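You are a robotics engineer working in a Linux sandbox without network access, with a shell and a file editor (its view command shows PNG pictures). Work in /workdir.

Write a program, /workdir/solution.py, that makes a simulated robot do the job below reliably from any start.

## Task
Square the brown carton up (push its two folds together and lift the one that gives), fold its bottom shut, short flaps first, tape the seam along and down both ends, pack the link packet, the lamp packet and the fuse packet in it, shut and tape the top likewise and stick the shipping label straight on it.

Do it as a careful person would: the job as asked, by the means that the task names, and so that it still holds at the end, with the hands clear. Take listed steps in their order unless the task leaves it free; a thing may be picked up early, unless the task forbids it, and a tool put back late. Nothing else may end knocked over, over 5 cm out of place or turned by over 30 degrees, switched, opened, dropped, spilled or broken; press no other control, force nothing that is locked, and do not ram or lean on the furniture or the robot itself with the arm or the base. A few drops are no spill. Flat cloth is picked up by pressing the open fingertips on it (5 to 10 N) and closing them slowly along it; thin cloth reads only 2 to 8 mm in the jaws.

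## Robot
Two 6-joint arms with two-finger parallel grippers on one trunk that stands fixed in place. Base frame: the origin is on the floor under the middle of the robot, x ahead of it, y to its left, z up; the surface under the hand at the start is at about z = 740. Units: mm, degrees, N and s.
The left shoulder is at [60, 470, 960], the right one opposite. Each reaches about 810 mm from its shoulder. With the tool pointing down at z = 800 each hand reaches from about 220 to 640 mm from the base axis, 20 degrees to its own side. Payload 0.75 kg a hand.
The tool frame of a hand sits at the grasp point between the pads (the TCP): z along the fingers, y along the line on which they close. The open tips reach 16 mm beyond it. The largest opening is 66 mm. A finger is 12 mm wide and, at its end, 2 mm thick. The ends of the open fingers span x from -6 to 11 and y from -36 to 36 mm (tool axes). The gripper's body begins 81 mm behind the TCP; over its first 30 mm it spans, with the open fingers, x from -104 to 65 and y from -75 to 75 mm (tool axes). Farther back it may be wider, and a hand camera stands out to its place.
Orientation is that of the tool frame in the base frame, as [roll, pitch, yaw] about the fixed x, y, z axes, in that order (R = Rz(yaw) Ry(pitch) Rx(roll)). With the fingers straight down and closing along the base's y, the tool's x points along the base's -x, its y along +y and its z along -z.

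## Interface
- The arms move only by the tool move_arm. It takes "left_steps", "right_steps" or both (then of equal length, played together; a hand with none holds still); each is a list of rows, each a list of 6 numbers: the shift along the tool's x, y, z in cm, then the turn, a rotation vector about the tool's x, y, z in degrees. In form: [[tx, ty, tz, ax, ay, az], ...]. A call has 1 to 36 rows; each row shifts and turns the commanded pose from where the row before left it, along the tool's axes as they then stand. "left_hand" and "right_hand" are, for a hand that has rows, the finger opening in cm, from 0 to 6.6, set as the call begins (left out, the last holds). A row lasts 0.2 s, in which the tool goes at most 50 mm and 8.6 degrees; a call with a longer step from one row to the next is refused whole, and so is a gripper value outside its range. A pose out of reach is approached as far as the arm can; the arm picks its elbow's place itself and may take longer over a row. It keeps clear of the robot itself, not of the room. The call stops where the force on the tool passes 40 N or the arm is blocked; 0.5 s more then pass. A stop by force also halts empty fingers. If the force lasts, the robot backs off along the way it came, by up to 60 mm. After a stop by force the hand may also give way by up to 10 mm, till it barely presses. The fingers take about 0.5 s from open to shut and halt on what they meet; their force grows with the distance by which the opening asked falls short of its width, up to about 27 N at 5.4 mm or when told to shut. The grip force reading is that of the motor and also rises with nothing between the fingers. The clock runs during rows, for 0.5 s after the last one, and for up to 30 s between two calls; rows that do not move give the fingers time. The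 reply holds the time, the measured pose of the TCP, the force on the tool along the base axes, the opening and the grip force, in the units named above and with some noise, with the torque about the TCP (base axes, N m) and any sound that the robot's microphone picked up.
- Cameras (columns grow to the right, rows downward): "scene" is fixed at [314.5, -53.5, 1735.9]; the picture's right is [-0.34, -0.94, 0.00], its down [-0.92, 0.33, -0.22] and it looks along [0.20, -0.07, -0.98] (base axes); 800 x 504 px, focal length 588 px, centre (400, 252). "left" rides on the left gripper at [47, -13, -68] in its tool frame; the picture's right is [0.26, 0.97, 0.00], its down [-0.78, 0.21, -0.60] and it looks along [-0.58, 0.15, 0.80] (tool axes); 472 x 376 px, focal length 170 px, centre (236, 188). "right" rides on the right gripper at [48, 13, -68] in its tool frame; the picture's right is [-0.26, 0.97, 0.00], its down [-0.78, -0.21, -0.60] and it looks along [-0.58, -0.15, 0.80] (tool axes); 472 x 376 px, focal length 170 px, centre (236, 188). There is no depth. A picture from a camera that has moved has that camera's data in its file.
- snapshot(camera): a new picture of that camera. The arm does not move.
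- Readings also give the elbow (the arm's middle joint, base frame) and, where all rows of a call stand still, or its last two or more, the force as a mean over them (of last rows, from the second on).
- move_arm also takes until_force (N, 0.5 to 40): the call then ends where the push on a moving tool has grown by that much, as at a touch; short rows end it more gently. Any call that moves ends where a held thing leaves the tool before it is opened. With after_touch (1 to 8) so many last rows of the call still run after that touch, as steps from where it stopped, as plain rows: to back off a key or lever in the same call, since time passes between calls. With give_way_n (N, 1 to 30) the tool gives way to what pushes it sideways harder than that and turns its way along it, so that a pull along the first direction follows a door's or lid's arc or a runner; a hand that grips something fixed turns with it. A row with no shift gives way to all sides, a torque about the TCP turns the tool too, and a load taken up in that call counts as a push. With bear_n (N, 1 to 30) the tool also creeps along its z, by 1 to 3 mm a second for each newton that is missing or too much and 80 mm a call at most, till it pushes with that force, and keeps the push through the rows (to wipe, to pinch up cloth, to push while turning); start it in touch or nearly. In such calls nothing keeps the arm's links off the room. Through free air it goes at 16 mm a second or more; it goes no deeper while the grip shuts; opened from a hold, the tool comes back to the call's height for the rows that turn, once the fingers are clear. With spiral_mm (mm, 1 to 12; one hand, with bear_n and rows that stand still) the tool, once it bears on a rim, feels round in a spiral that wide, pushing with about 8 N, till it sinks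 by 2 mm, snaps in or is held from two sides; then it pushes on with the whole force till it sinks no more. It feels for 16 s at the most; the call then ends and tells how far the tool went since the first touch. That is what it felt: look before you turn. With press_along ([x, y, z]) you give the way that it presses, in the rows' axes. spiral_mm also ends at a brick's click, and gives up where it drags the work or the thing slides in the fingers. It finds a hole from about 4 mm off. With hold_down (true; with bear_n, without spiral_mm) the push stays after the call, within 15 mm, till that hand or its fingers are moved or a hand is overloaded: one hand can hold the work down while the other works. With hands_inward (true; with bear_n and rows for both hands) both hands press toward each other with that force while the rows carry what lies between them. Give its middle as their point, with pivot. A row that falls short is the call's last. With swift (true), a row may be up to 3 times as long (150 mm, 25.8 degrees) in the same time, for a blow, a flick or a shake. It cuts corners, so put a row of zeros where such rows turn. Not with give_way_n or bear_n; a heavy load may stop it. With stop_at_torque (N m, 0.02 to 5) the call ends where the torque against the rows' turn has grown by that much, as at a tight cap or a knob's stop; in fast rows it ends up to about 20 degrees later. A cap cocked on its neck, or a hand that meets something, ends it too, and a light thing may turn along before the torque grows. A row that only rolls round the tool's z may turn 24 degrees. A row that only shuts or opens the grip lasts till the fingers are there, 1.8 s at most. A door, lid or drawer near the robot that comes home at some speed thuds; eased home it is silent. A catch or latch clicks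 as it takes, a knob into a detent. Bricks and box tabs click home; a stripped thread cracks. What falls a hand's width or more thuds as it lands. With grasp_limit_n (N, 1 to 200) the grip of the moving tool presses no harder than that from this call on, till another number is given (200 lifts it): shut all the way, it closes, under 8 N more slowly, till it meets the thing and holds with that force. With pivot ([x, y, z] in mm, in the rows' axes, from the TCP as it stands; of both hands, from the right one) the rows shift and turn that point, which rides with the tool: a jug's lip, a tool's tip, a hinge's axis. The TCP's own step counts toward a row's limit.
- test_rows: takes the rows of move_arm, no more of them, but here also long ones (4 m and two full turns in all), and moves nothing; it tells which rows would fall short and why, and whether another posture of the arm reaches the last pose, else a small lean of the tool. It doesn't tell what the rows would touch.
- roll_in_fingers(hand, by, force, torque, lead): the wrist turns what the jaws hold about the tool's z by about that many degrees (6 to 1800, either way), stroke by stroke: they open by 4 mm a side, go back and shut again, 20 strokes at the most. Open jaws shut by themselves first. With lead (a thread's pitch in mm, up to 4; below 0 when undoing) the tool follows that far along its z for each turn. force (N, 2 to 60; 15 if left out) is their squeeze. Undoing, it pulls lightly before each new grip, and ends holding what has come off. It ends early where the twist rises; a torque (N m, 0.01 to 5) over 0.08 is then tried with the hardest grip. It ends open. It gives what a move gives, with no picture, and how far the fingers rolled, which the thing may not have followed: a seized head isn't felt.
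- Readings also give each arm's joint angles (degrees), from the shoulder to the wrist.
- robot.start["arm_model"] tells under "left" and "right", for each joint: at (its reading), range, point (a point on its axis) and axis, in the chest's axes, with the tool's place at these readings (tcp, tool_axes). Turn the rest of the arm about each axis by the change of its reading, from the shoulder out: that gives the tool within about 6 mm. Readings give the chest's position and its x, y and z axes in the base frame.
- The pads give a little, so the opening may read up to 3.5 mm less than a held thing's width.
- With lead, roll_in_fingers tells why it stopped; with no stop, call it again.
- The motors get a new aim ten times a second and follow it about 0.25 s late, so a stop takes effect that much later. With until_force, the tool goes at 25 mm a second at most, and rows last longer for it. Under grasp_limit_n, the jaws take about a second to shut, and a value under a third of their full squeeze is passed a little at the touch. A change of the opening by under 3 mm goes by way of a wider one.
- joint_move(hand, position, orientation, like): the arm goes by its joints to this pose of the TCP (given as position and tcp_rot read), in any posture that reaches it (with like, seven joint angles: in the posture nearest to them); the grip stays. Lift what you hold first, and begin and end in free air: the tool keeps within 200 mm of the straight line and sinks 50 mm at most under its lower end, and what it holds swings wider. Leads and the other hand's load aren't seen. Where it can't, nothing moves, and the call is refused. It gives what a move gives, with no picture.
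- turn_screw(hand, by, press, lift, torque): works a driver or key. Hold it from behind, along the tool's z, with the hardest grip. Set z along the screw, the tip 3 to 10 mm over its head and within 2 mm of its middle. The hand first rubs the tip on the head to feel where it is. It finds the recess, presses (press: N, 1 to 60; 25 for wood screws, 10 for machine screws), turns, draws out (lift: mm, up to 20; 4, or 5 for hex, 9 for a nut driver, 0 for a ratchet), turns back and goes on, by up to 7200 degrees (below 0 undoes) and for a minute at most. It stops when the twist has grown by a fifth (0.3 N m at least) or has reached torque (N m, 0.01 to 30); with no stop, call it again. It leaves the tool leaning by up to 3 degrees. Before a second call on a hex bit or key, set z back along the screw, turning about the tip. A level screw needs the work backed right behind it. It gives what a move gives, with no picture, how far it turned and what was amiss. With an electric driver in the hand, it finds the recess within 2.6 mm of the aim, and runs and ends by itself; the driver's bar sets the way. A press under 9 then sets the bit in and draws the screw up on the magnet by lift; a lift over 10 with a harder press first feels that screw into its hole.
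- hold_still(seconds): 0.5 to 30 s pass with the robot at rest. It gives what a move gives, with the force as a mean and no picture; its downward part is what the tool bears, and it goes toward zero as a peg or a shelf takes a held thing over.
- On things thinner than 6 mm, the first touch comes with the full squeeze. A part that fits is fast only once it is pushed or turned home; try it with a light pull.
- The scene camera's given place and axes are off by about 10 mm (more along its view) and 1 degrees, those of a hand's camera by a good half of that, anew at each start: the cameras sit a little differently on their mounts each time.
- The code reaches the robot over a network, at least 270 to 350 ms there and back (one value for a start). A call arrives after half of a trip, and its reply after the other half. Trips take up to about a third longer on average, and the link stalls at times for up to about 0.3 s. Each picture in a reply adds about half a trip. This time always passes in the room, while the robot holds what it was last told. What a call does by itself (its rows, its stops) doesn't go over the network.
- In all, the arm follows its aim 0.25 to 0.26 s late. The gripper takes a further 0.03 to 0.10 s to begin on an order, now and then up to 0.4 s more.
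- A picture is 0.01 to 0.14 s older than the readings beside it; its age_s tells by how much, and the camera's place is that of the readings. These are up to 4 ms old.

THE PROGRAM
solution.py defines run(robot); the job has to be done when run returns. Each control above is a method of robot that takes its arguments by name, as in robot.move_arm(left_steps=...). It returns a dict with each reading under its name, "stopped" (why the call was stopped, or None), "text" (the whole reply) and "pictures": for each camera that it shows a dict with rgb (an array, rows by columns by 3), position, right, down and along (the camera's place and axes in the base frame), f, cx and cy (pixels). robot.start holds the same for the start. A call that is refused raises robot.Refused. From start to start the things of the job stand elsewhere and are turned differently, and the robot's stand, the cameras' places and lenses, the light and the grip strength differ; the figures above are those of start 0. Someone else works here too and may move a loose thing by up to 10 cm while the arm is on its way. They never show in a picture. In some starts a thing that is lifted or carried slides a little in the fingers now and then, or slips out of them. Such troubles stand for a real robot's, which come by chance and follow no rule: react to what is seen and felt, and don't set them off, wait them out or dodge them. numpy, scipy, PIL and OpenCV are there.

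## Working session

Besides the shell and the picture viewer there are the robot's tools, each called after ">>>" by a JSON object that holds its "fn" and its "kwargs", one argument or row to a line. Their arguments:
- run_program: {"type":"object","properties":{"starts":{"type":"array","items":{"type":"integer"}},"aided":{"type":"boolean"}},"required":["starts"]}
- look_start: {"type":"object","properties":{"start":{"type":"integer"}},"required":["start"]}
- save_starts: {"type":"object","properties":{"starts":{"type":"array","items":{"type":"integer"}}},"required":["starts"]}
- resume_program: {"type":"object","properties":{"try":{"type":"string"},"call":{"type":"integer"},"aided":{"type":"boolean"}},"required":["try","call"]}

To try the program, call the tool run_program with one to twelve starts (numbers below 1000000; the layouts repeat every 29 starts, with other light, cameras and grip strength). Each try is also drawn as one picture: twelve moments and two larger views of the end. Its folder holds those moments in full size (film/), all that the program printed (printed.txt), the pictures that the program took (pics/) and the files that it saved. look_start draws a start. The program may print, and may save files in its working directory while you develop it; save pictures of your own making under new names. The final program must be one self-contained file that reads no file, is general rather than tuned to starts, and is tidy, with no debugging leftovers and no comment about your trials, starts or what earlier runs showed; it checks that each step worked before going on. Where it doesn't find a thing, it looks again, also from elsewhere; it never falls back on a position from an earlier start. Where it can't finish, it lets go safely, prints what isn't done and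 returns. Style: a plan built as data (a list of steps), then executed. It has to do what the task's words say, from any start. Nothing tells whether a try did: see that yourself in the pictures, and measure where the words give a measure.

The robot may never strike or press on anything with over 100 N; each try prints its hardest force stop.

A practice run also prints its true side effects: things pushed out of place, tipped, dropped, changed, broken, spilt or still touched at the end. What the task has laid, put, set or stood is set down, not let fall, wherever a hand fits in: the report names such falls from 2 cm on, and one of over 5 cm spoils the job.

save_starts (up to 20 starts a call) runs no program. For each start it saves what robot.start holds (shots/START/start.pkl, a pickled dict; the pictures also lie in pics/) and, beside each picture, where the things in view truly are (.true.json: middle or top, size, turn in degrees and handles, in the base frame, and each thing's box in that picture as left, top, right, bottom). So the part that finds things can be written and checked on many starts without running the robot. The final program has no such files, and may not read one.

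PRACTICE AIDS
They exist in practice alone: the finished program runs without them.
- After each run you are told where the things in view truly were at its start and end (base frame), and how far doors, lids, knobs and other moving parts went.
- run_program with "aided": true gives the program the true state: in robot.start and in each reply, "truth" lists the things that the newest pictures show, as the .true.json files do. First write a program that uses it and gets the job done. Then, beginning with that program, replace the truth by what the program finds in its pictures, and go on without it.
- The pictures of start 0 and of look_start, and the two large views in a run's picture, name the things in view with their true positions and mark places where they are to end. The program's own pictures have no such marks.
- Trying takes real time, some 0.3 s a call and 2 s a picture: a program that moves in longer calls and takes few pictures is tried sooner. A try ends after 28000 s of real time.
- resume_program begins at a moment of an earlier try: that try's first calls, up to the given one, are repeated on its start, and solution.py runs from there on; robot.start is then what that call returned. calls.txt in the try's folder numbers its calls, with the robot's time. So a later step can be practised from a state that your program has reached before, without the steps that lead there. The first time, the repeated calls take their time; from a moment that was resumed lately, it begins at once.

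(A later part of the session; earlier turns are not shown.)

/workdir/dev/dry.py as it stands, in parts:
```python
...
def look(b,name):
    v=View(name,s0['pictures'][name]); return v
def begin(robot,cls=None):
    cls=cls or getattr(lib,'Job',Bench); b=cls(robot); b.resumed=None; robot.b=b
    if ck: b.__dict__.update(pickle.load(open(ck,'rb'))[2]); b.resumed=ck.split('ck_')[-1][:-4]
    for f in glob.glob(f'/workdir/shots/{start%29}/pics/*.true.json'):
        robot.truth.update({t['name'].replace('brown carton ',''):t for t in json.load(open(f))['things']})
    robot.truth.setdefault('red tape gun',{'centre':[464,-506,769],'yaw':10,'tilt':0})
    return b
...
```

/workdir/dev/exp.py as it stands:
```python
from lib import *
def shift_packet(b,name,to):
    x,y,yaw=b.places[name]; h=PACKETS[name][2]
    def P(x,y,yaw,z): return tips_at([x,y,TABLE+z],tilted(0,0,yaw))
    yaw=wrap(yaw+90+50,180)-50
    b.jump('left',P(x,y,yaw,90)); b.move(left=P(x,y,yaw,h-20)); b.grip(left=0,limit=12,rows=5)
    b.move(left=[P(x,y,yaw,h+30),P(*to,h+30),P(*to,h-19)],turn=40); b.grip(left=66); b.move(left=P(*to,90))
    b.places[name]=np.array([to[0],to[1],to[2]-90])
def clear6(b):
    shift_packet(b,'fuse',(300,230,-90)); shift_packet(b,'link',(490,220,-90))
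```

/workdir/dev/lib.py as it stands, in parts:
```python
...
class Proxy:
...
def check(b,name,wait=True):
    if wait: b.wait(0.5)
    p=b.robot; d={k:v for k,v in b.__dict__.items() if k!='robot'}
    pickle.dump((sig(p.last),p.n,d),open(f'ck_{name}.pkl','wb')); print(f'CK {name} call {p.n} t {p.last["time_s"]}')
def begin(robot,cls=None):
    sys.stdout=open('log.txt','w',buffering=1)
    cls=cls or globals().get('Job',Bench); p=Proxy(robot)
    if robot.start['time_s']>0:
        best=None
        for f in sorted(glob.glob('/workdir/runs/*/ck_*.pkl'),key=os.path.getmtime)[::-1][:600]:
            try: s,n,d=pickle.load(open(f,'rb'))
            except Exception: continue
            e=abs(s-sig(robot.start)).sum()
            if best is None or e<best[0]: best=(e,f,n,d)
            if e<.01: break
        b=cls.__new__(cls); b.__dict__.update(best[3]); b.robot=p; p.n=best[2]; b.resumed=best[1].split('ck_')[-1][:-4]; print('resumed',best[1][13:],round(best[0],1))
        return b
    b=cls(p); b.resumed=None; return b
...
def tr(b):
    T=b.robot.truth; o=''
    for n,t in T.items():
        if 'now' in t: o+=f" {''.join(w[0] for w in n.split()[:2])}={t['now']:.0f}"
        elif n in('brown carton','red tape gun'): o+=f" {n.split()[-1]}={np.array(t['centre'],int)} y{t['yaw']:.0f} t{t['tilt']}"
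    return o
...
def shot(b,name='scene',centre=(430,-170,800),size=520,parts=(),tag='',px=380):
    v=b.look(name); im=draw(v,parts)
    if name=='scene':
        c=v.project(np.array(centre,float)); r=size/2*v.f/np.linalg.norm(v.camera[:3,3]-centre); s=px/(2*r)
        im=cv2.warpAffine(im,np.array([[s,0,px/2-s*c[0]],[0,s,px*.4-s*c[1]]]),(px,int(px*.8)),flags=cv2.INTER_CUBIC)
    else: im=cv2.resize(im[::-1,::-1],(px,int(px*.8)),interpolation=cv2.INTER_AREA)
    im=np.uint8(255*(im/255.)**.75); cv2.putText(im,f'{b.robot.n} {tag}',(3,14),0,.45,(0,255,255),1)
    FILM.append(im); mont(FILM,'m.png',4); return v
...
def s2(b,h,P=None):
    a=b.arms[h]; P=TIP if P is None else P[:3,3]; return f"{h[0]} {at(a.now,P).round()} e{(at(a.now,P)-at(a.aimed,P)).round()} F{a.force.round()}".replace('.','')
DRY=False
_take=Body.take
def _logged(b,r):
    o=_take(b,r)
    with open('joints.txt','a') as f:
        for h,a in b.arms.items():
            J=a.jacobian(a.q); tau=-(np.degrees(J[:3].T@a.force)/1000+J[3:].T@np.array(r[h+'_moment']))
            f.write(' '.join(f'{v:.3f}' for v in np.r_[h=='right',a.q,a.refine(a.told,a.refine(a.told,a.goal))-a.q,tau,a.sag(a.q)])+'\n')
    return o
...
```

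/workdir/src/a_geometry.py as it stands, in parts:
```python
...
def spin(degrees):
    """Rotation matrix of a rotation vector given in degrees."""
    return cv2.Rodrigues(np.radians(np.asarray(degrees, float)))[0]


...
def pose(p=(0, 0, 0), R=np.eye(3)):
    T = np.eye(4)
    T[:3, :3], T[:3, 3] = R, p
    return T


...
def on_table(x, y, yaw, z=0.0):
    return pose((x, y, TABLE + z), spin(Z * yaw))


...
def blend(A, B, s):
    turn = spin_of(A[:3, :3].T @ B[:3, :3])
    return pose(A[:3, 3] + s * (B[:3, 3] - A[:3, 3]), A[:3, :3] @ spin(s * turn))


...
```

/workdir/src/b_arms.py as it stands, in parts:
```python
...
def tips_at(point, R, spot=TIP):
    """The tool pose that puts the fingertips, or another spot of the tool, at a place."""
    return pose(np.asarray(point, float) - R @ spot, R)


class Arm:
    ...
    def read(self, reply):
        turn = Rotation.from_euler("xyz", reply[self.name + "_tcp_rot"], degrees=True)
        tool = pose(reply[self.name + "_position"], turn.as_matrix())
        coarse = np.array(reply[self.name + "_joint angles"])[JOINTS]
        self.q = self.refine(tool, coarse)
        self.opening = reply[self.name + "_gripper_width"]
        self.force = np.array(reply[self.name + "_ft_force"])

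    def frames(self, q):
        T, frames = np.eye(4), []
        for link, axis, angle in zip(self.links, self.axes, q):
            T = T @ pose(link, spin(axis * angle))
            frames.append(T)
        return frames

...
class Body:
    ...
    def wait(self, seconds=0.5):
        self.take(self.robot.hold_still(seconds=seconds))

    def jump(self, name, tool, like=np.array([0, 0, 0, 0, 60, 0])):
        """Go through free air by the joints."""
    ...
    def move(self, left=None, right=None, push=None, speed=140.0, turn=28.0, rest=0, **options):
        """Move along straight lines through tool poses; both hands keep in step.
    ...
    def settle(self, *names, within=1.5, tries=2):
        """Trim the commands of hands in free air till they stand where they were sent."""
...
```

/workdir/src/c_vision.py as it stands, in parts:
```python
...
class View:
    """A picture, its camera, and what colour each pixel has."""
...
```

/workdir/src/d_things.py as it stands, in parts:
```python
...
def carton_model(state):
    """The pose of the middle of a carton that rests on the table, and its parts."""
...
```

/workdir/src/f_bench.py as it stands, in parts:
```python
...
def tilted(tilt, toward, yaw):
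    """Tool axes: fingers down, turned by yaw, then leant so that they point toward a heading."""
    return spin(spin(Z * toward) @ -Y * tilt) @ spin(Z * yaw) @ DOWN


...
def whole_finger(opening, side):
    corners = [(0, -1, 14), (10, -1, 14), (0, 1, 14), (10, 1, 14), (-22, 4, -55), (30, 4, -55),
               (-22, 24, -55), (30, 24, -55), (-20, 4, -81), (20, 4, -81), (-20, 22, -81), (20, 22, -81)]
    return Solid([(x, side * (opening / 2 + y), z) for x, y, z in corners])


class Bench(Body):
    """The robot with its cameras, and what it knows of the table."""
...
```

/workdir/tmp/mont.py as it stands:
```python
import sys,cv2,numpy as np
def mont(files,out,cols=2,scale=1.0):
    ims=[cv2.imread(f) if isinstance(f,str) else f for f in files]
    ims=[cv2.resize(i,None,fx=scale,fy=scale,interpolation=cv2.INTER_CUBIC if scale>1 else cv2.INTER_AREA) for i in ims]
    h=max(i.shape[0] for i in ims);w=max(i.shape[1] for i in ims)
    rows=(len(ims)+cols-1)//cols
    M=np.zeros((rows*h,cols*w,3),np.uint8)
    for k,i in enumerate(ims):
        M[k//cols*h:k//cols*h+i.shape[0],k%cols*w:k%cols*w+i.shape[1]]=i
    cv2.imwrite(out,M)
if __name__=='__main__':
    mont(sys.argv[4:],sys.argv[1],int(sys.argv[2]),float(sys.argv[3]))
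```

View /workdir/tmp/a.png

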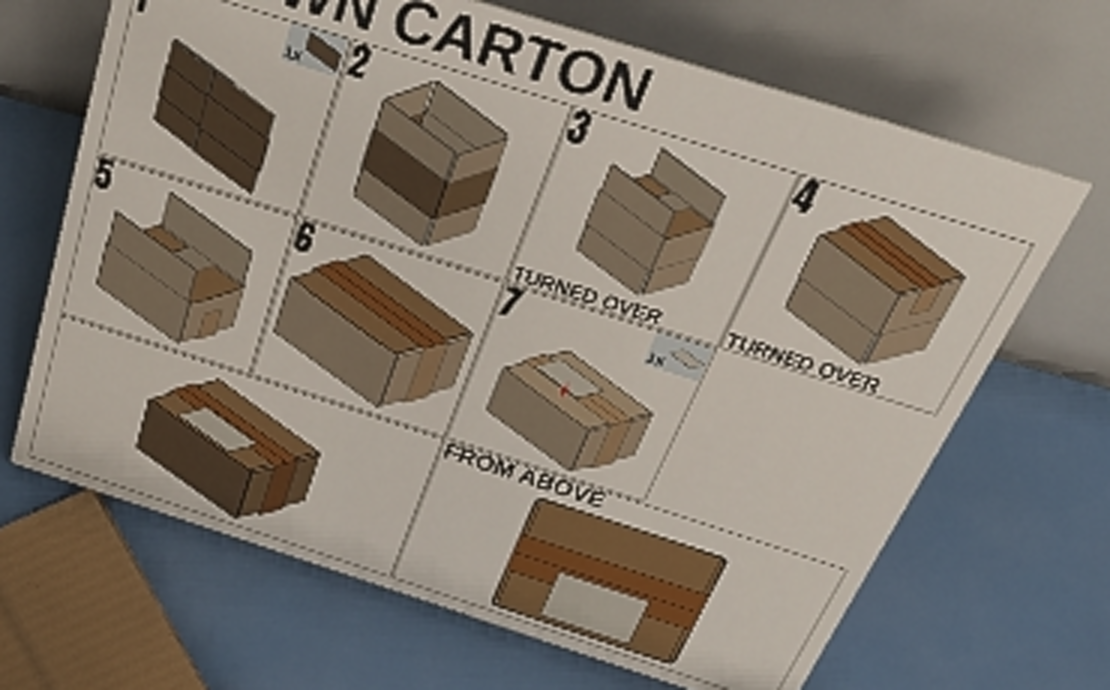

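View /workdir/tmp/b.png

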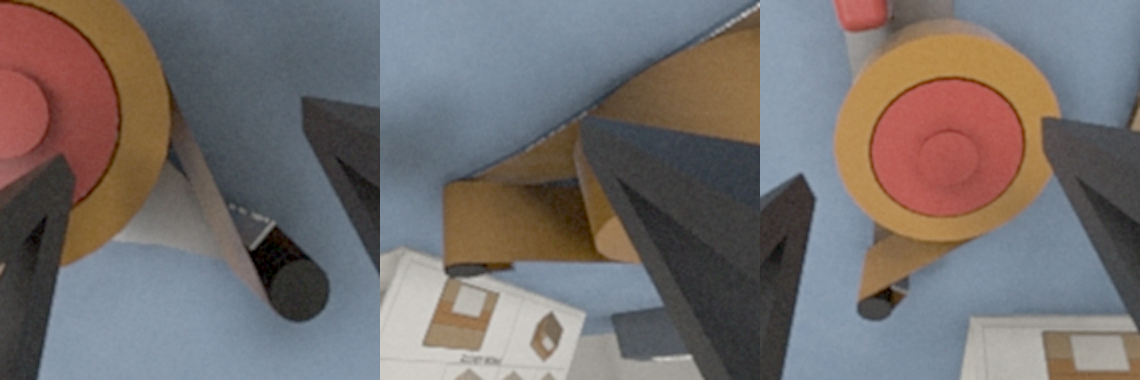

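```bash
cd /workdir; cat >> dev/lib.py <<'E'
_look=Bench.look
def _kept(b,name):
    v=_look(b,name)
    pickle.dump(dict(name=name,png=cv2.imencode('.png',np.uint8(v.rgb))[1],f=v.f,centre=v.centre,camera=v.camera,balance=v.balance,
        arms={h:(a.now,a.opening,a.q,[a.base@F for F in a.frames(a.q+a.offset)]) for h,a in b.arms.items()},truth=b.robot.truth,state=getattr(b,'carton',None)),open(f'v{b.robot.n:03d}_{name}.pkl','wb'))
    return v
Bench.look=_kept
def load_view(f):
    d=pickle.load(open(f,'rb')); C=d['camera']
    v=View(d['name'],dict(rgb=cv2.imdecode(d['png'],1),f=d['f'],cx=d['centre'][0]+.5,cy=d['centre'][1]+.5,position=C[:3,3],along=C[:3,2],right=C[:3,0]),d['balance'])
    for h,(T,w,q,F) in d['arms'].items(): v.blockers+=[(s,T) for s in [whole_finger(w,k) for k in (1,-1)]+HAND_SOLIDS*(h!=v.name)]
    v.truth,v.arms,v.state=d['truth'],d['arms'],d['state']; return v
def true_skew(T):
    for n,f in (('left wall',lambda a:a),('right wall',lambda a:a),('back wall',lambda a:180-a)):
        if n in T: return f(T[n]['now'])
    return 90.
E
cat > solution.py <<'E'
import sys; sys.path.insert(0,'/workdir/dev')
from exp import *
def run(robot):
    b=begin(robot)
    def see(tag):
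        shot(b,tag=str(tag)); print(tag,tr(b)); t=b.robot.truth['brown carton']
        if DRY: return on_table(415,-91,-89),80.
        return on_table(*t['centre'][:2],t['yaw']),true_skew(b.robot.truth)
    b.jump('left',pose((300,130,930),tilted(50,-60,-60)))
    T,sk=see('start'); b.look('left')
    for goal in (135,147):
        def top(t,up=0): return T@tips_at([80+140*np.cos(np.radians(t)),0,7+140*np.sin(np.radians(t))+up],tilted(20,180,180),HEEL)
        b.move(right=top(sk,25)); b.move(right=top(sk),push={'right':-5*Z},speed=50,rest=1); print(s2(b,'right'))
        b.move(right=[top(t) for t in np.linspace(sk,goal,8)],speed=70,rest=1); print(s2(b,'right')); see(goal)
        b.move(right=[top(t) for t in np.linspace(goal,92,6)]+[top(90,40)],push={'right':[-k*Z for k in (5,4,3,2,1,0,0)]},speed=70)
        b.move(right=T@tips_at([220,0,200],tilted(20,180,180)))
        T,sk=see('rest'); b.look('left')
        if sk>87: break
    check(b,'s4')
    M=T@pose([70*np.cos(np.radians(sk)),0,73.5])
    def clamp(M,out,roll): return {h:M@pose(R=spin(X*roll))@tips_at([s*(103.5+out),0,0],tilted(72,90+90*s,90+90*s),TOE) for h,s in (('left',-1),('right',1))}
    def both(Ms,out,roll): return {h:[clamp(m,out,roll)[h] for m in Ms] for h in HANDS}
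    for h,p in clamp(pose(Z*90)@M,35,45).items(): b.jump(h,p)
    b.move(**clamp(M,20,45)); b.settle(*HANDS)
    f=M[:3,0]*5
    b.move(**clamp(M,0,45),speed=40); b.move(push={'left':f,'right':-f},rest=1); print(s2(b,'left'),s2(b,'right')); see('clamp')
    E=on_table(400,-115,-90)
    Ms=[]
    for r in np.linspace(0,90,7):
        z=73.5*np.cos(np.radians(r))+119.5*np.sin(np.radians(r))+12
        Ms.append(blend(pose(-73.5*Z)@M,E,r/90)@pose(Z*z,spin(-X*r)))
    b.move(**both(Ms[:4],0,45),speed=80); print(s2(b,'left'),s2(b,'right')); see('half')
    Ms.append(pose(-12*Z)@Ms[-1])
    b.move(**both(Ms[4:],0,45),speed=80,rest=1); print(s2(b,'left'),s2(b,'right')); see('down')
    b.move(push={'left':0*Z,'right':0*Z}); b.move(**clamp(Ms[-1],30,45),speed=60); see('free'); check(b,'s5')
    for t in b.robot.truth.values():
        if 'carton' in t['name']: print({k:v for k,v in t.items() if k in('name','centre','top','yaw','tilt','pivot','now')})
E
python dev/dry.py 35 runs/015_start35/ck_s3.pkl
```

```text
Traceback (most recent call last):
  File "/workdir/dev/dry.py", line 39, in <module>
    r=Fake(); g=runpy.run_path('/workdir/solution.py',{'print':lambda *a,**k:None}); g['run'](r); print('dry ok',r.n,'calls',round(r.last['time_s']),'s')
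                                                                                     ~~~~~~~~^^^
  File "/workdir/solution.py", line 37, in run
    if 'carton' in t['name']: print({k:v for k,v in t.items() if k in('name','centre','top','yaw','tilt','pivot','now')})
                   ~^^^^^^^^
KeyError: 'name'
```

>>> {"fn": "resume_program", "kwargs": {
  "try": "015_start35",
  "call": 71,
  "aided": true
}}

```text
start 35: the program crashed; ended at 116 s after 7 calls; force stops 0; side effects: ks carton back is still touched; picture: runs/016_start35/film.png
truly, at the start (base frame, mm): link packet middle [428.0, 64.0, 757.0], turned -68.0 degrees; brown carton inside top [378.0, -140.0, 813.0], turned -90.0 degrees; lamp packet middle [398.0, 224.0, 759.0], turned -66.0 degrees; fuse packet middle [302.0, 61.0, 755.0], turned -161.0 degrees; shipping label middle [573.0, 90.0, 815.0], turned -90.0 degrees; brown carton left bottom flap middle [340.0, -110.0, 748.0], turned to 0.0 degrees (shut 90.0, open 0.0); brown carton front bottom flap middle [336.0, -140.0, 742.0], turned to 0.0 degrees (shut 90.0, open 0.0); brown carton left wall middle [420.0, -110.0, 748.0], turned to 2.0 degrees (shut 90.0, open 0.0); brown carton back bottom flap middle [336.0, -280.0, 751.0], turned to 0.0 degrees (shut 90.0, open 0.0); brown carton back wall middle [420.0, -280.0, 751.0], turned to 178.0 degrees (shut 90.0, open 0.0); brown carton left top flap middle [500.0, -110.0, 748.0], turned to 0.0 degrees (shut 90.0, open 0.0); brown carton front top flap middle [504.0, -140.0, 742.0], turned to 0.0 degrees (shut 90.0, open 0.0); brown carton back top flap middle [504.0, -280.0, 751.0], turned to 0.0 degrees (shut 90.0, open 0.0); label feeder middle [606.0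, 90.0, 777.0], turned -90.0 degrees
truly, at the end (base frame, mm): link packet middle [492.0, 222.0, 757.0], turned -180.0 degrees; brown carton inside top [377.0, -97.0, 814.0], turned -94.0 degrees; lamp packet middle [397.0, 224.0, 759.0], turned -66.0 degrees; fuse packet middle [302.0, 231.0, 755.0], turned -180.0 degrees; shipping label middle [573.0, 90.0, 815.0], turned -90.0 degrees; brown carton back wall middle [426.0, -1.0, 844.0], turned to 45.0 degrees (shut 90.0, open 0.0); brown carton right wall middle [416.0, -151.0, 795.0], turned to 135.0 degrees (shut 90.0, open 0.0); brown carton back top flap middle [509.0, -7.0, 847.0], turned to -3.6 degrees (shut 90.0, open 0.0); brown carton back bottom flap middle [342.0, 5.0, 844.0], turned to 0.0 degrees (shut 90.0, open 0.0); brown carton right top flap middle [495.0, -157.0, 795.0], turned to -0.0 degrees (shut 90.0, open 0.0); brown carton right bottom flap middle [336.0, -146.0, 794.0], turned to -0.0 degrees (shut 90.0, open 0.0); brown carton left wall middle [429.0, 51.0, 792.0], turned to 135.0 degrees (shut 90.0, open 0.0); brown carton front bottom flap middle [336.0, -94.0, 742.0], turned to 0.4 degrees (shut 90.0, open 0.0); brown carton left top flap middle [509.0, 42.0, 796.0], turned to 7.4 degrees (shut 90.0, open 0.0); brown carton left bottom flap middle [350.0, 56.0, 792.0], turned to 0.0 degrees (shut 90.0, open 0.0); label feeder middle [606.0, 90.0, 777.0], turned -90.0 degrees
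truly, parts that move: brown carton left bottom flap turns from 90 (shut) to 0 (open) degrees: 0 at the start, 0 to 0 on the way, 0 at the end; brown carton front bottom flap turns from 90 (shut) to 0 (open) degrees: 0 at the start, 0 to 0.4 on the way, 0.4 at the end; brown carton left wall turns from 90 (shut) to 0 (open) degrees: 2 at the start, 2 to 135 on the way, 135 at the end; brown carton back bottom flap turns from 90 (shut) to 0 (open) degrees: 0 at the start, 0 to 0 on the way, 0 at the end; brown carton back wall turns from 90 (shut) to 0 (open) degrees: 178 at the start, 45 to 178 on the way, 45 at the end; brown carton left top flap turns from 90 (shut) to 0 (open) degrees: 0 at the start, 0 to 7.4 on the way, 7.4 at the end; brown carton front top flap turns from 90 (shut) to 0 (open) degrees: 0 at the start, 0 to 0.1 on the way, 0.1 at the end; brown carton back top flap turns from 90 (shut) to 0 (open) degrees: 0 at the start, -3.6 to 0 on the way, -3.6 at the end
Traceback (most recent call last):
  File "solution.py", line 14, in run
    b.move(right=[top(t) for t in np.linspace(sk,goal,8)],speed=70,rest=1); print(s2(b,'right')); see(goal)
                                                                                                  ~~~^^^^^^
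  File "solution.py", line 6, in see
    shot(b,tag=str(tag)); print(tag,tr(b)); t=b.robot.truth['brown carton']
                                              ~~~~~~~~~~~~~^^^^^^^^^^^^^^^^
KeyError: 'brown carton'
```

```bash
cd /workdir; cat runs/016_start35/log.txt; cat >> dev/lib.py <<'E'
SIDES=('front','right','back','left')
def true_state(T,guess):
    s=np.array(guess,float); s[SKEW]=true_skew(T) if any(n+' wall' in T for n in SIDES) else s[SKEW]
    names=['brown carton']+[n+' wall' for n in SIDES[1:]]+[f'{n} {e} flap' for e in ('bottom','top') for n in SIDES]
    for i,n in enumerate(names[4:]):
        if n in T: s[5+i]=T[n]['now']
    def res(x):
        t=s.copy(); t[:4]=x[:4]; M,parts=carton_model(t)
        r=[at(P,S.points.mean(0))+Z*x[4]-T[n]['centre'] for n,(S,P) in zip(names,parts) if n in T]
        if 'inside' in T: r.append(at(parts[0][1],[100,-42,70])+Z*x[4]-T['inside']['top'])
        return np.r_[np.ravel(r),.002*(x[:4]-s[:4])]
    o=least_squares(res,np.r_[s[:4],0]); s[:4]=o.x[:4]; true_state.extra=(round(o.x[4],1),round(abs(o.fun).max(),1)); return s
def see(b,tag='',name='scene'):
    v=shot(b,name,tag=str(tag))
    if not DRY: b.carton=true_state(b.robot.truth,b.carton); print(tag,'|',b.carton[:5],b.carton[5:].round().astype(int),*true_state.extra)
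    return carton_model(b.carton)[0]
E
cat > solution.py <<'E'
import sys; sys.path.insert(0,'/workdir/dev')
from exp import *
def run(robot):
    b=begin(robot); b.carton=np.r_[415,-108,-89,0,76,np.zeros(8)]
    b.jump('left',pose((300,130,930),tilted(50,-60,-60)))
    see(b,'start'); b.look('left')
    for goal in (135,147):
        T=carton_model(b.carton)[1][0][1]@pose([100,0,-3.5]); sk=b.carton[SKEW]
        def top(t,up=0): return T@tips_at([80+140*np.cos(np.radians(t)),0,7+140*np.sin(np.radians(t))+up],tilted(20,180,180),HEEL)
        b.move(right=top(sk,25)); b.settle('right'); b.move(right=top(sk),push={'right':-5*Z},speed=50,rest=1); print(s2(b,'right'))
        b.move(right=[top(t) for t in np.linspace(sk,goal,8)],speed=70,rest=1); print(s2(b,'right')); see(b,goal)
        b.move(right=[top(t) for t in np.linspace(goal,92,6)]+[top(90,40)],push={'right':[-k*Z for k in (5,4,3,2,1,0,0)]},speed=70)
        b.move(right=T@tips_at([220,0,200],tilted(20,180,180)))
        M=see(b,'rest'); b.look('left')
        if b.carton[SKEW]>84: break
    check(b,'s4')
    def clamp(M,out,roll): return {h:M@pose(R=spin(X*roll))@tips_at([s*(103.5+out),0,0],tilted(72,90+90*s,90+90*s),TOE) for h,s in (('left',-1),('right',1))}
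    def both(Ms,out,roll): return {h:[clamp(m,out,roll)[h] for m in Ms] for h in HANDS}
    for h,p in clamp(pose(Z*90)@M,35,45).items(): b.jump(h,p)
    b.move(**clamp(M,20,45)); b.settle(*HANDS)
    f=M[:3,0]*5
    b.move(**clamp(M,0,45),speed=40); b.move(push={'left':f,'right':-f},rest=1); print(s2(b,'left'),s2(b,'right')); see(b,'clamp')
    E=on_table(400,-115,-90)
    Ms=[]
    for r in np.linspace(0,90,7):
        z=73.5*np.cos(np.radians(r))+119.5*np.sin(np.radians(r))+12
        Ms.append(blend(pose(-73.5*Z)@M,E,r/90)@pose(Z*z,spin(-X*r)))
    b.move(**both(Ms[:4],0,45),speed=80); print(s2(b,'left'),s2(b,'right')); see(b,'half')
    Ms.append(pose(-12*Z)@Ms[-1])
    b.move(**both(Ms[4:],0,45),speed=80,rest=1); print(s2(b,'left'),s2(b,'right')); see(b,'down')
    b.move(push={'left':0*Z,'right':0*Z}); b.move(**clamp(Ms[-1],30,45),speed=60); see(b,'free'); check(b,'s5')
E
python dev/dry.py 35 runs/015_start35/ck_s3.pkl; python - <<'E'
import sys; sys.path.insert(0,'/workdir/dev')
from lib import *
for f in sorted(glob.glob('/workdir/runs/016_start35/v*scene.pkl')):
    v=load_view(f); print(true_state(v.truth,np.r_[415,-108,-89,0,76,np.zeros(8)]),true_state.extra)
E
```

```text
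resumed /015_start35/ck_s3.pkl 0.0
start  carton=[416 -90 742] y-88 t0 rb=-0 rt=-0 bw=104 lb=0 bb=0 bt=-0 lw=76 lt=1 gun=[ 464 -506  769] y10 t0 fb=0
r [ 419 -202  885] e[-1 -3  1] F[-2 -1  9]
r [421 -74 849] e[ 6 -8  2] F[-7 -9  5]
135  bw=45 rw=135 bt=-4 bb=0 rt=-0 rb=-0 lw=135 ft=0 fb=0 lt=7 lb=0
dry ok 20 calls 47 s
[ 416.7 -106.5  -88.3    0.    76.2    0.1   -0.     0.     0.     0.    -0.    -0.1    1.3] (np.float64(-0.0), np.float64(0.6))
[422.6 -50.4 -93.9   0.2 135.    0.4  -0.    0.    0.    0.1  -0.   -3.6   7.4] (np.float64(0.1), np.float64(0.5))
```

>>> {"fn": "resume_program", "kwargs": {
  "try": "015_start35",
  "call": 71,
  "aided": true
}}

```text
start 35: the program ran to its end; ended at 152 s after 30 calls; force stops 0; side effects: none; picture: runs/017_start35/film.png
truly, at the start (base frame, mm): link packet middle [428.0, 64.0, 757.0], turned -68.0 degrees; brown carton inside top [378.0, -140.0, 813.0], turned -90.0 degrees; lamp packet middle [398.0, 224.0, 759.0], turned -66.0 degrees; fuse packet middle [302.0, 61.0, 755.0], turned -161.0 degrees; shipping label middle [573.0, 90.0, 815.0], turned -90.0 degrees; brown carton left bottom flap middle [340.0, -110.0, 748.0], turned to 0.0 degrees (shut 90.0, open 0.0); brown carton front bottom flap middle [336.0, -140.0, 742.0], turned to 0.0 degrees (shut 90.0, open 0.0); brown carton left wall middle [420.0, -110.0, 748.0], turned to 2.0 degrees (shut 90.0, open 0.0); brown carton back bottom flap middle [336.0, -280.0, 751.0], turned to 0.0 degrees (shut 90.0, open 0.0); brown carton back wall middle [420.0, -280.0, 751.0], turned to 178.0 degrees (shut 90.0, open 0.0); brown carton left top flap middle [500.0, -110.0, 748.0], turned to 0.0 degrees (shut 90.0, open 0.0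); brown carton front top flap middle [504.0, -140.0, 742.0], turned to 0.0 degrees (shut 90.0, open 0.0); brown carton back top flap middle [504.0, -280.0, 751.0], turned to 0.0 degrees (shut 90.0, open 0.0); label feeder middle [606.0, 90.0, 777.0], turned -90.0 degrees
truly, at the end (base frame, mm): brown carton middle [329.0, -111.0, 859.0], turned -90.0 degrees; link packet middle [492.0, 222.0, 757.0], turned -180.0 degrees; brown carton inside top [401.0, -111.0, 901.0], turned -90.0 degrees; lamp packet middle [397.0, 224.0, 759.0], turned -66.0 degrees; fuse packet middle [302.0, 231.0, 755.0], turned -180.0 degrees; shipping label middle [573.0, 90.0, 815.0], turned -90.0 degrees; brown carton right wall middle [401.0, -214.0, 859.0], turned to 89.2 degrees (shut 90.0, open 0.0); brown carton left wall middle [402.0, -10.0, 859.0], turned to 89.2 degrees (shut 90.0, open 0.0); brown carton right bottom flap middle [401.0, -214.0, 939.0], turned to -0.0 degrees (shut 90.0, open 0.0); brown carton left bottom flap middle [402.0, -10.0, 939.0], turned to 0.0 degrees (shut 90.0, open 0.0); brown carton right top flap middle [401.0, -214.0, 779.0], turned to -0.0 degrees (shut 90.0, open 0.0); brown carton left top flap middle [402.0, -11.0, 779.0], turned to 1.2 degrees (shut 90.0, open 0.0); brown carton back wall middle [473.0, -113.0, 859.0], turned to 90.8 degrees (shut 90.0, open 0.0); brown carton back bottom flap middle [473.0, -113.0, 943.0], turned to 0.0 degrees (shut 90.0, open 0.0); brown carton back top flap middle [474.0, -113.0, 775.0], turned to -0.6 degrees (shut 90.0, open 0.0); brown carton front bottom flap middle [330.0, -111.0, 943.0], turned to 0.6 degrees (shut 90.0, open 0.0)
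truly, parts that move: brown carton left bottom flap turns from 90 (shut) to 0 (open) degrees: 0 at the start, 0 to 0 on the way, 0 at the end; brown carton front bottom flap turns from 90 (shut) to 0 (open) degrees: 0 at the start, 0 to 0.7 on the way, 0.6 at the end; brown carton left wall turns from 90 (shut) to 0 (open) degrees: 2 at the start, 2 to 134.6 on the way, 89.2 at the end; brown carton back bottom flap turns from 90 (shut) to 0 (open) degrees: 0 at the start, 0 to 0 on the way, 0 at the end; brown carton back wall turns from 90 (shut) to 0 (open) degrees: 178 at the start, 45.4 to 178 on the way, 90.8 at the end; brown carton left top flap turns from 90 (shut) to 0 (open) degrees: 0 at the start, 0 to 4.6 on the way, 1.2 at the end; brown carton front top flap turns from 90 (shut) to 0 (open) degrees: 0 at the start, 0 to 0.1 on the way, 0.1 at the end; brown carton back top flap turns from 90 (shut) to 0 (open) degrees: 0 at the start, -1.5 to 0 on the way, -0.6 at the end
```

```bash
cd /workdir; cat runs/017_start35/log.txt
```

```text
resumed /015_start35/ck_s3.pkl 0.0
start | [ 416.7 -106.5  -88.3   -0.    76.2] [0 0 0 0 0 0 0 1] -0.0 0.6
r [ 419 -197  886] e[-0  1  2] F[-2 -1  5]
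r [415 -68 850] e[-1 -2  3] F[-6 -7  2]
135 | [416.9 -52.5 -93.1   0.6 134.6] [ 1  0  0  0  0  0 -2  5] 0.1 0.6
rest | [ 414.8 -107.4  -92.9   -0.    85.8] [ 1  0  0  0  0  0 -1  1] 0.1 0.6
CK s4 call 85 t 126.6
l [424  -1 809] e[ 0  2 -1] F[-3  8  2] r [ 412 -213  811] e[-1 -2  1] F[-0 -6  0]
clamp | [ 416.4 -104.1  -92.2    0.    89.2] [ 1  0  0  0  0  0 -1  1] 0.0 0.6
l [408  -5 876] e[-2  2 -7] F[-0  6 -5] r [ 403 -217  882] e[-2 -2 -1] F[-2 -6 -7]
half | [ 407.6 -108.7  -90.9  -45.4   89.4] [ 1  0  0  0  0  0 -1  1] 7.0 0.7
l [394  -8 856] e[-2  2  0] F[-5  8  3] r [ 396 -221  857] e[-0 -2  2] F[-3 -5  4]
down | [ 400.5 -112.3  -89.7  -90.    89.3] [ 1  0  0  0  0  0 -1  1] 0.5 1.3
free | [ 401.4 -112.   -90.2  -90.    89.2] [ 1  0  0  0  0  0 -1  1] -0.5 0.6
CK s5 call 101 t 151.5
```

View /workdir/runs/017_start35/m.png

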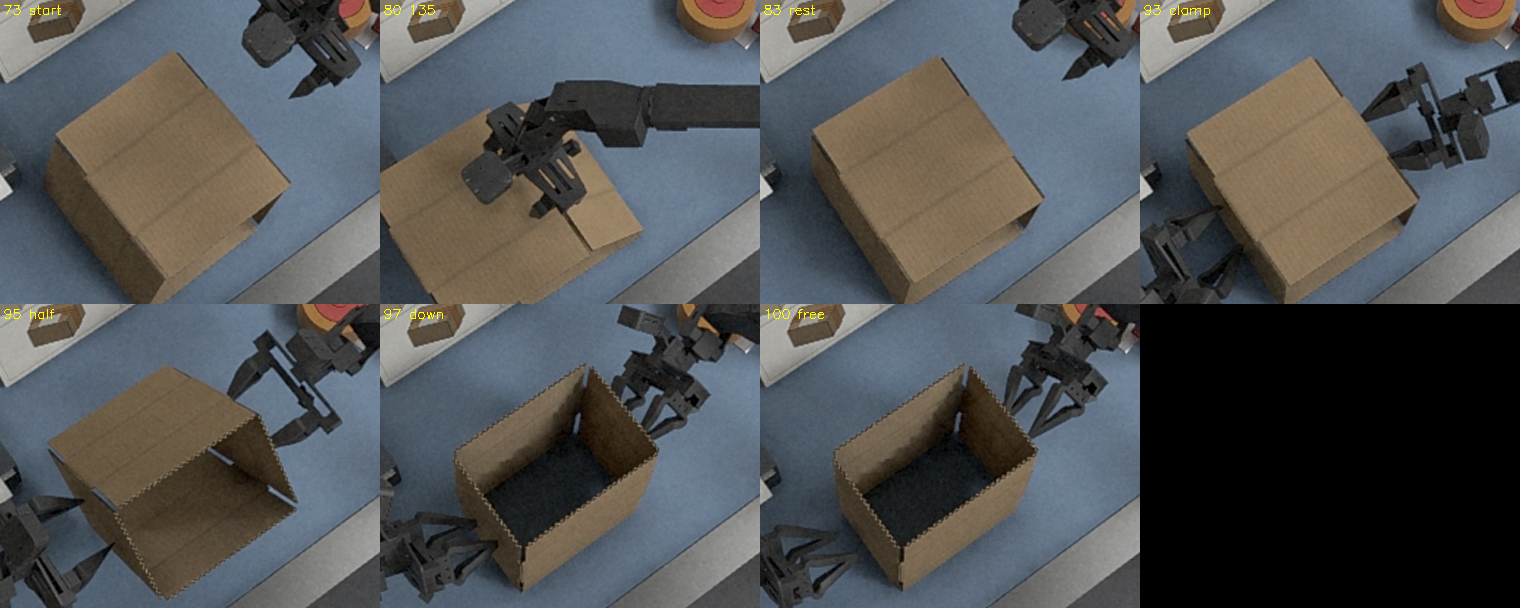

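```bash
cd /workdir
cat >> dev/exp.py <<'E'
def rim(b):
    M=carton_model(b.carton)[0]; return pose(M[:3,3]+48*Z,spin(Z*b.carton[2]))
def short(F,a,r,off=0,tilt=None):
    t=np.interp(a,[0,90,135],[65,45,28]) if tilt is None else tilt; a=np.radians(a); o=3.5+off
    return {h:F@tips_at([s*(100-r*np.sin(a)+o*np.cos(a)),0,-4+r*np.cos(a)+o*np.sin(a)],tilted(t,90+90*s,90+90*s),HEEL if a>.5 else TOE) for h,s in (('left',-1),('right',1))}
def seq(ds): return {h:[d[h] for d in ds] for h in ds[0]}
def flap_pt(x,s,a,r,off=0):
    a=np.radians(a); o=3.5+off; return [x,s*(70-r*np.sin(a)+o*np.cos(a)),r*np.cos(a)+o*np.sin(a)]
E
cat > solution.py <<'E'
import sys; sys.path.insert(0,'/workdir/dev')
from exp import *
def run(robot):
    b=begin(robot); F=rim(b)
    def rep(t): print(s2(b,'left'),s2(b,'right')); see(b,t)
    b.move(**short(F,0,45,15)); b.settle(*HANDS)
    for goal in (115,135):
        b.move(**seq([short(F,a,np.interp(a,[0,135],[45,36])) for a in np.linspace(0 if goal==115 else 60,goal,9)]),speed=60,rest=1); b.settle(*HANDS); rep(goal)
        b.move(**seq([short(F,a,38,o) for a,o in ((100,0),(70,0),(45,10))]),speed=60,rest=1); rep('rest')
    check(b,'s6'); F=rim(b)
    def long(a,r,off=0,up=0):
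        return dict(left=F@pose(Z*up)@tips_at(flap_pt(-50,-1,a,r,off),tilted(40,0,0),HEEL),right=F@pose(Z*up)@tips_at(flap_pt(50,1,a,r,off),tilted(30,180,180),HEEL))
    b.move(**{h:pose(Z*70)@b.arms[h].aimed for h in HANDS},left_hand=0,right_hand=0)
    b.move(**seq([long(0,55,25,40),long(0,55,25)])); rep('beside')
    b.move(**seq([long(a,55) for a in (0,15,30)]),speed=50,rest=1); rep(30)
    b.move(**seq([long(a,55) for a in (45,60,75,90)]),speed=50,rest=1); rep(90)
    b.move(push={h:-4*Z for h in HANDS},rest=1); rep('4N')
    b.move(push={h:-8*Z for h in HANDS},rest=1); rep('8N')
    b.move(push={h:-3*Z for h in HANDS},rest=1); check(b,'s7')
    b.move(**seq([long(a,55) for a in (75,60,45,30)]),push={h:0*Z for h in HANDS},speed=50,rest=1); rep('free')
    b.wait(10); rep('later')
E
python dev/dry.py 35 runs/017_start35/ck_s5.pkl
```

```text
dry ok 14 calls 31 s
```

>>> {"fn": "resume_program", "kwargs": {
  "try": "017_start35",
  "call": 101,
  "aided": true
}}

```text
start 35: the program crashed; ended at 171 s after 12 calls; force stops 1, the hardest at 41 N; side effects: ks carton left bottom is still touched; ks carton right bottom is still touched; ks carton front bottom is still touched; picture: runs/018_start35/film.png
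truly, at the start (base frame, mm): link packet middle [428.0, 64.0, 757.0], turned -68.0 degrees; brown carton inside top [378.0, -140.0, 813.0], turned -90.0 degrees; lamp packet middle [398.0, 224.0, 759.0], turned -66.0 degrees; fuse packet middle [302.0, 61.0, 755.0], turned -161.0 degrees; shipping label middle [573.0, 90.0, 815.0], turned -90.0 degrees; brown carton left bottom flap middle [340.0, -110.0, 748.0], turned to 0.0 degrees (shut 90.0, open 0.0); brown carton front bottom flap middle [336.0, -140.0, 742.0], turned to 0.0 degrees (shut 90.0, open 0.0); brown carton left wall middle [420.0, -110.0, 748.0], turned to 2.0 degrees (shut 90.0, open 0.0); brown carton back bottom flap middle [336.0, -280.0, 751.0], turned to 0.0 degrees (shut 90.0, open 0.0); brown carton back wall middle [420.0, -280.0, 751.0], turned to 178.0 degrees (shut 90.0, open 0.0); brown carton left top flap middle [500.0, -110.0, 748.0], turned to 0.0 degrees (shut 90.0, open 0.0); brown carton front top flap middle [504.0, -140.0, 742.0], turned to 0.0 degrees (shut 90.0, open 0.0); brown carton back top flap middle [504.0, -280.0, 751.0], turned to 0.0 degrees (shut 90.0, open 0.0); label feeder middle [606.0, 90.0, 777.0], turned -90.0 degrees
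truly, at the end (base frame, mm): brown carton middle [342.0, -111.0, 859.0], turned -90.0 degrees; link packet middle [492.0, 222.0, 757.0], turned -180.0 degrees; brown carton inside top [414.0, -111.0, 901.0], turned -90.0 degrees; lamp packet middle [397.0, 224.0, 759.0], turned -66.0 degrees; fuse packet middle [302.0, 231.0, 755.0], turned -180.0 degrees; shipping label middle [573.0, 90.0, 815.0], turned -90.0 degrees; brown carton right bottom flap middle [414.0, -185.0, 884.0], turned to 121.8 degrees (shut 90.0, open 0.0); brown carton left bottom flap middle [413.0, -42.0, 883.0], turned to 123.4 degrees (shut 90.0, open 0.0); brown carton left wall middle [415.0, -12.0, 859.0], turned to 87.8 degrees (shut 90.0, open 0.0); brown carton right wall middle [413.0, -216.0, 859.0], turned to 87.8 degrees (shut 90.0, open 0.0); brown carton front bottom flap middle [344.0, -111.0, 943.0], turned to 2.4 degrees (shut 90.0, open 0.0); brown carton back bottom flap middle [487.0, -117.0, 943.0], turned to -1.3 degrees (shut 90.0, open 0.0); brown carton back wall middle [486.0, -117.0, 859.0], turned to 92.2 degrees (shut 90.0, open 0.0); brown carton left top flap middle [415.0, -13.0, 779.0], turned to 1.2 degrees (shut 90.0, open 0.0); brown carton right top flap middle [413.0, -216.0, 779.0], turned to -0.0 degrees (shut 90.0, open 0.0); brown carton back top flap middle [483.0, -117.0, 775.0], turned to 4.7 degrees (shut 90.0, open 0.0)
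truly, parts that move: brown carton left bottom flap turns from 90 (shut) to 0 (open) degrees: 0 at the start, 0 to 125 on the way, 123.4 at the end; brown carton front bottom flap turns from 90 (shut) to 0 (open) degrees: 0 at the start, -1.5 to 2.4 on the way, 2.4 at the end; brown carton left wall turns from 90 (shut) to 0 (open) degrees: 2 at the start, 2 to 134.6 on the way, 87.8 at the end; brown carton back bottom flap turns from 90 (shut) to 0 (open) degrees: 0 at the start, -1.3 to 0 on the way, -1.3 at the end; brown carton back wall turns from 90 (shut) to 0 (open) degrees: 178 at the start, 45.4 to 178 on the way, 92.2 at the end; brown carton left top flap turns from 90 (shut) to 0 (open) degrees: 0 at the start, 0 to 4.6 on the way, 1.2 at the end; brown carton front top flap turns from 90 (shut) to 0 (open) degrees: 0 at the start, 0 to 5 on the way, 1.7 at the end; brown carton back top flap turns from 90 (shut) to 0 (open) degrees: 0 at the start, -1.5 to 4.8 on the way, 4.7 at the end
Traceback (most recent call last):
  File "solution.py", line 8, in run
    b.move(**seq([short(F,a,np.interp(a,[0,135],[45,36])) for a in np.linspace(0 if goal==115 else 60,goal,9)]),speed=60,rest=1); b.settle(*HANDS); rep(goal)
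                                                                                                                                  ~~~~~~~~^^^^^^^^
  File "/workdir/src/b_arms.py", line 256, in settle
    self.stay([arm.name for arm in late])
    ~~~~~~~~~^^^^^^^^^^^^^^^^^^^^^^^^^^^^
  File "/workdir/src/b_arms.py", line 236, in stay
    self.play({name: [(self.arms[name].goal, self.arms[name].push)] * rows for name in names}, **options)
    ~~~~~~~~~^^^^^^^^^^^^^^^^^^^^^^^^^^^^^^^^^^^^^^^^^^^^^^^^^^^^^^^^^^^^^^^^^^^^^^^^^^^^^^^^^^^^^^^^^^^^
  File "/workdir/src/b_arms.py", line 233, in play
    raise Trouble(f"a move was stopped: {stopped}")
lib.Trouble: a move was stopped: stopped in row 1 (right hand): the force on the tool passed its limit at 41 N (the readings are from after the stop); the commanded pose is now the measured one
```

```bash
cd /workdir; cat runs/018_start35/log.txt
```

```text
resumed /017_start35/ck_s5.pkl 1.8
l [402 -53 896] e[ 0 -1  3] F[ 4  0 14] r [ 403 -171  896] e[2 1 3] F[ 0  1 12]
115 | [ 408.7 -113.4  -91.9  -90.    87.4] [ -1 108  -1 108   4   0  -1   1] -0.8 2.1
l [396 -33 926] e[ -6   0 -17] F[ 7 -8 -3] r [ 401 -195  938] e[-0 -4 -6] F[ 6  2 -2]
rest | [ 407.9 -111.4  -91.5  -90.    86.9] [-2 60 -1 60  2  0 -1  1] -0.8 1.3
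  [113] stops so far: 1, the hardest at 41 N
  [113] stopped in row 1 (right hand): the force on the tool passed its limit at 41 N (the readings are from after the stop); the commanded pose is now the measured one
```

View /workdir/runs/018_start35/m.png

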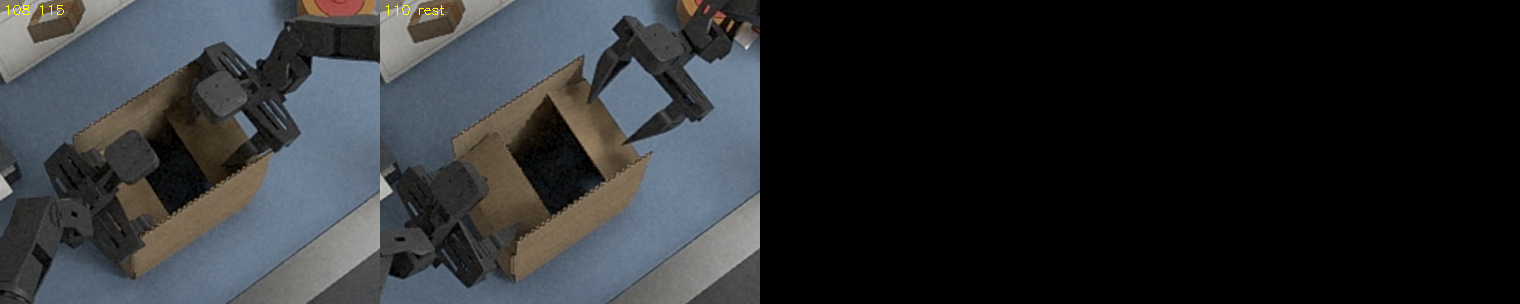

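```bash
cd /workdir; python - <<'E'
import re
s=open('dev/lib.py').read()
s=s.replace("""def begin(robot,cls=None):
    sys.stdout=open('log.txt','w',buffering=1)
    cls=cls or globals().get('Job',Bench); p=Proxy(robot)
""","""def saved(run,call):
    f=open(f'/workdir/runs/{run}/states.pkl','rb'); best=None
    while True:
        try: n,d=pickle.load(f)
        except EOFError: return best
        if n<=call: best=d
def keep(b):
    with open('states.pkl','ab') as f: pickle.dump((b.robot.n,{k:v for k,v in b.__dict__.items() if k not in('robot','views')}),f)
def begin(robot,run=None,call=None,cls=None):
    sys.stdout=open('log.txt','w',buffering=1)
    cls=cls or globals().get('Job',Bench); p=Proxy(robot)
    if run:
        b=cls.__new__(cls); b.__dict__.update(saved(run,call)); b.robot=p; p.n=call; b.resumed=run; return b
""")
s=s.replace("    o=_take(b,r)\n","    o=_take(b,r); keep(b)\n")
s=s.replace("    if wait: b.wait(0.5)\n","    if wait: b.wait(0.5)\n    keep(b)\n")
open('dev/lib.py','w').write(s)
s=open('dev/dry.py').read()
s=s.replace("def begin(robot,cls=None):","def begin(robot,run=None,call=None,cls=None):").replace("    if ck: b.__dict__","    if run: b.__dict__.update(saved(run,call)); b.resumed=run\n    if ck: b.__dict__")
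open('dev/dry.py','w').write(s)
s=open('dev/exp.py').read()
s=s.replace("[0,90,135],[65,45,28]","[0,90,120],[55,45,41]")
open('dev/exp.py','w').write(s)
E
awk '$1==0' runs/018_start35/joints.txt | cut -d' ' -f2-19
cat > solution.py <<'E'
import sys; sys.path.insert(0,'/workdir/dev')
from exp import *
def run(robot):
    b=begin(robot); see(b); F=rim(b)
    def rep(t): print(s2(b,'left'),s2(b,'right')); see(b,t)
    b.move(**short(F,0,52,15),left_hand=3,right_hand=3); b.settle(*HANDS)
    for A in ((0,15,30),(45,60),(75,90),(105,118)):
        b.move(**seq([short(F,a,np.interp(a,[0,120],[52,48])) for a in A]),speed=60,rest=1); rep(A[-1])
    b.move(push={h:-6*Z for h in HANDS},rest=1); rep('6N')
    b.move(**seq([short(F,a,48,o) for a,o in ((100,0),(70,0),(45,10))]),push={h:0*Z for h in HANDS},speed=60,rest=1); rep('rest')
    check(b,'s6'); F=rim(b)
    def long(a,r,off=0,up=0):
        return dict(left=F@pose(Z*up)@tips_at(flap_pt(-50,-1,a,r,off),tilted(40,0,0),HEEL),right=F@pose(Z*up)@tips_at(flap_pt(50,1,a,r,off),tilted(30,180,180),HEEL))
    b.move(**{h:pose(Z*70)@b.arms[h].aimed for h in HANDS},left_hand=0,right_hand=0)
    b.move(**seq([long(0,55,25,40),long(0,55,25)])); rep('beside')
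    b.move(**seq([long(a,55) for a in (0,15,30)]),speed=50,rest=1); rep(30)
    b.move(**seq([long(a,55) for a in (45,60)]),speed=50,rest=1); rep(60)
    b.move(**seq([long(a,55) for a in (75,90)]),speed=50,rest=1); rep(90)
    b.move(push={h:-5*Z for h in HANDS},rest=1); rep('5N')
    b.move(push={h:-10*Z for h in HANDS},rest=1); rep('10N'); check(b,'s7')
    b.move(**seq([long(a,55) for a in (75,60,45,30)]),push={h:0*Z for h in HANDS},speed=50,rest=1); rep('free')
    b.wait(10); rep('later')
E
python dev/dry.py 35 runs/017_start35/ck_s5.pkl
```

```text
37.668 25.846 97.532 -93.938 -46.067 64.649 0.033 -1.864 0.076 0.025 0.034 -0.551 1.889 -1.452 1.008 -0.352 -1.254 -0.048
37.832 25.790 97.709 -93.679 -45.778 63.844 -0.003 -1.962 -0.005 0.318 -0.079 0.039 0.962 -1.308 1.116 -0.255 -1.054 0.068
37.885 25.548 97.908 -93.302 -45.682 64.174 -0.058 -1.832 -0.212 0.089 -0.220 0.330 0.932 -1.007 1.357 -0.325 -1.091 0.066
48.431 38.271 65.988 -149.497 -49.479 122.827 0.781 0.121 -0.272 -0.445 -0.318 -0.567 0.312 2.528 -0.110 -0.205 0.948 -0.147
49.294 39.390 65.889 -149.898 -50.074 120.997 0.591 0.128 0.701 -0.457 0.114 0.469 0.284 5.248 2.995 -0.553 -0.320 0.133
49.258 39.281 66.206 -149.693 -49.517 121.178 0.578 0.255 0.757 -0.672 0.226 1.471 1.468 8.360 5.480 -0.907 -0.865 0.182
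44.099 30.355 85.297 -116.474 -41.009 90.118 -0.047 -1.978 -0.380 0.025 -0.405 0.354 0.844 -1.321 1.647 -0.227 -1.483 0.051
49.797 41.439 60.565 -158.552 -56.622 127.937 1.222 0.687 -0.072 -0.705 0.157 2.094 1.212 5.713 1.176 -0.359 1.335 0.327
49.780 41.555 60.401 -158.625 -56.570 127.976 1.777 1.413 0.058 -0.874 0.213 3.360 2.994 10.334 4.387 -0.609 0.641 0.443
49.725 41.491 60.431 -158.604 -56.495 127.935 2.360 2.021 0.115 -1.038 0.195 4.634 0.090 2.106 1.616 -0.234 -0.428 0.116
dry ok 16 calls 32 s
```

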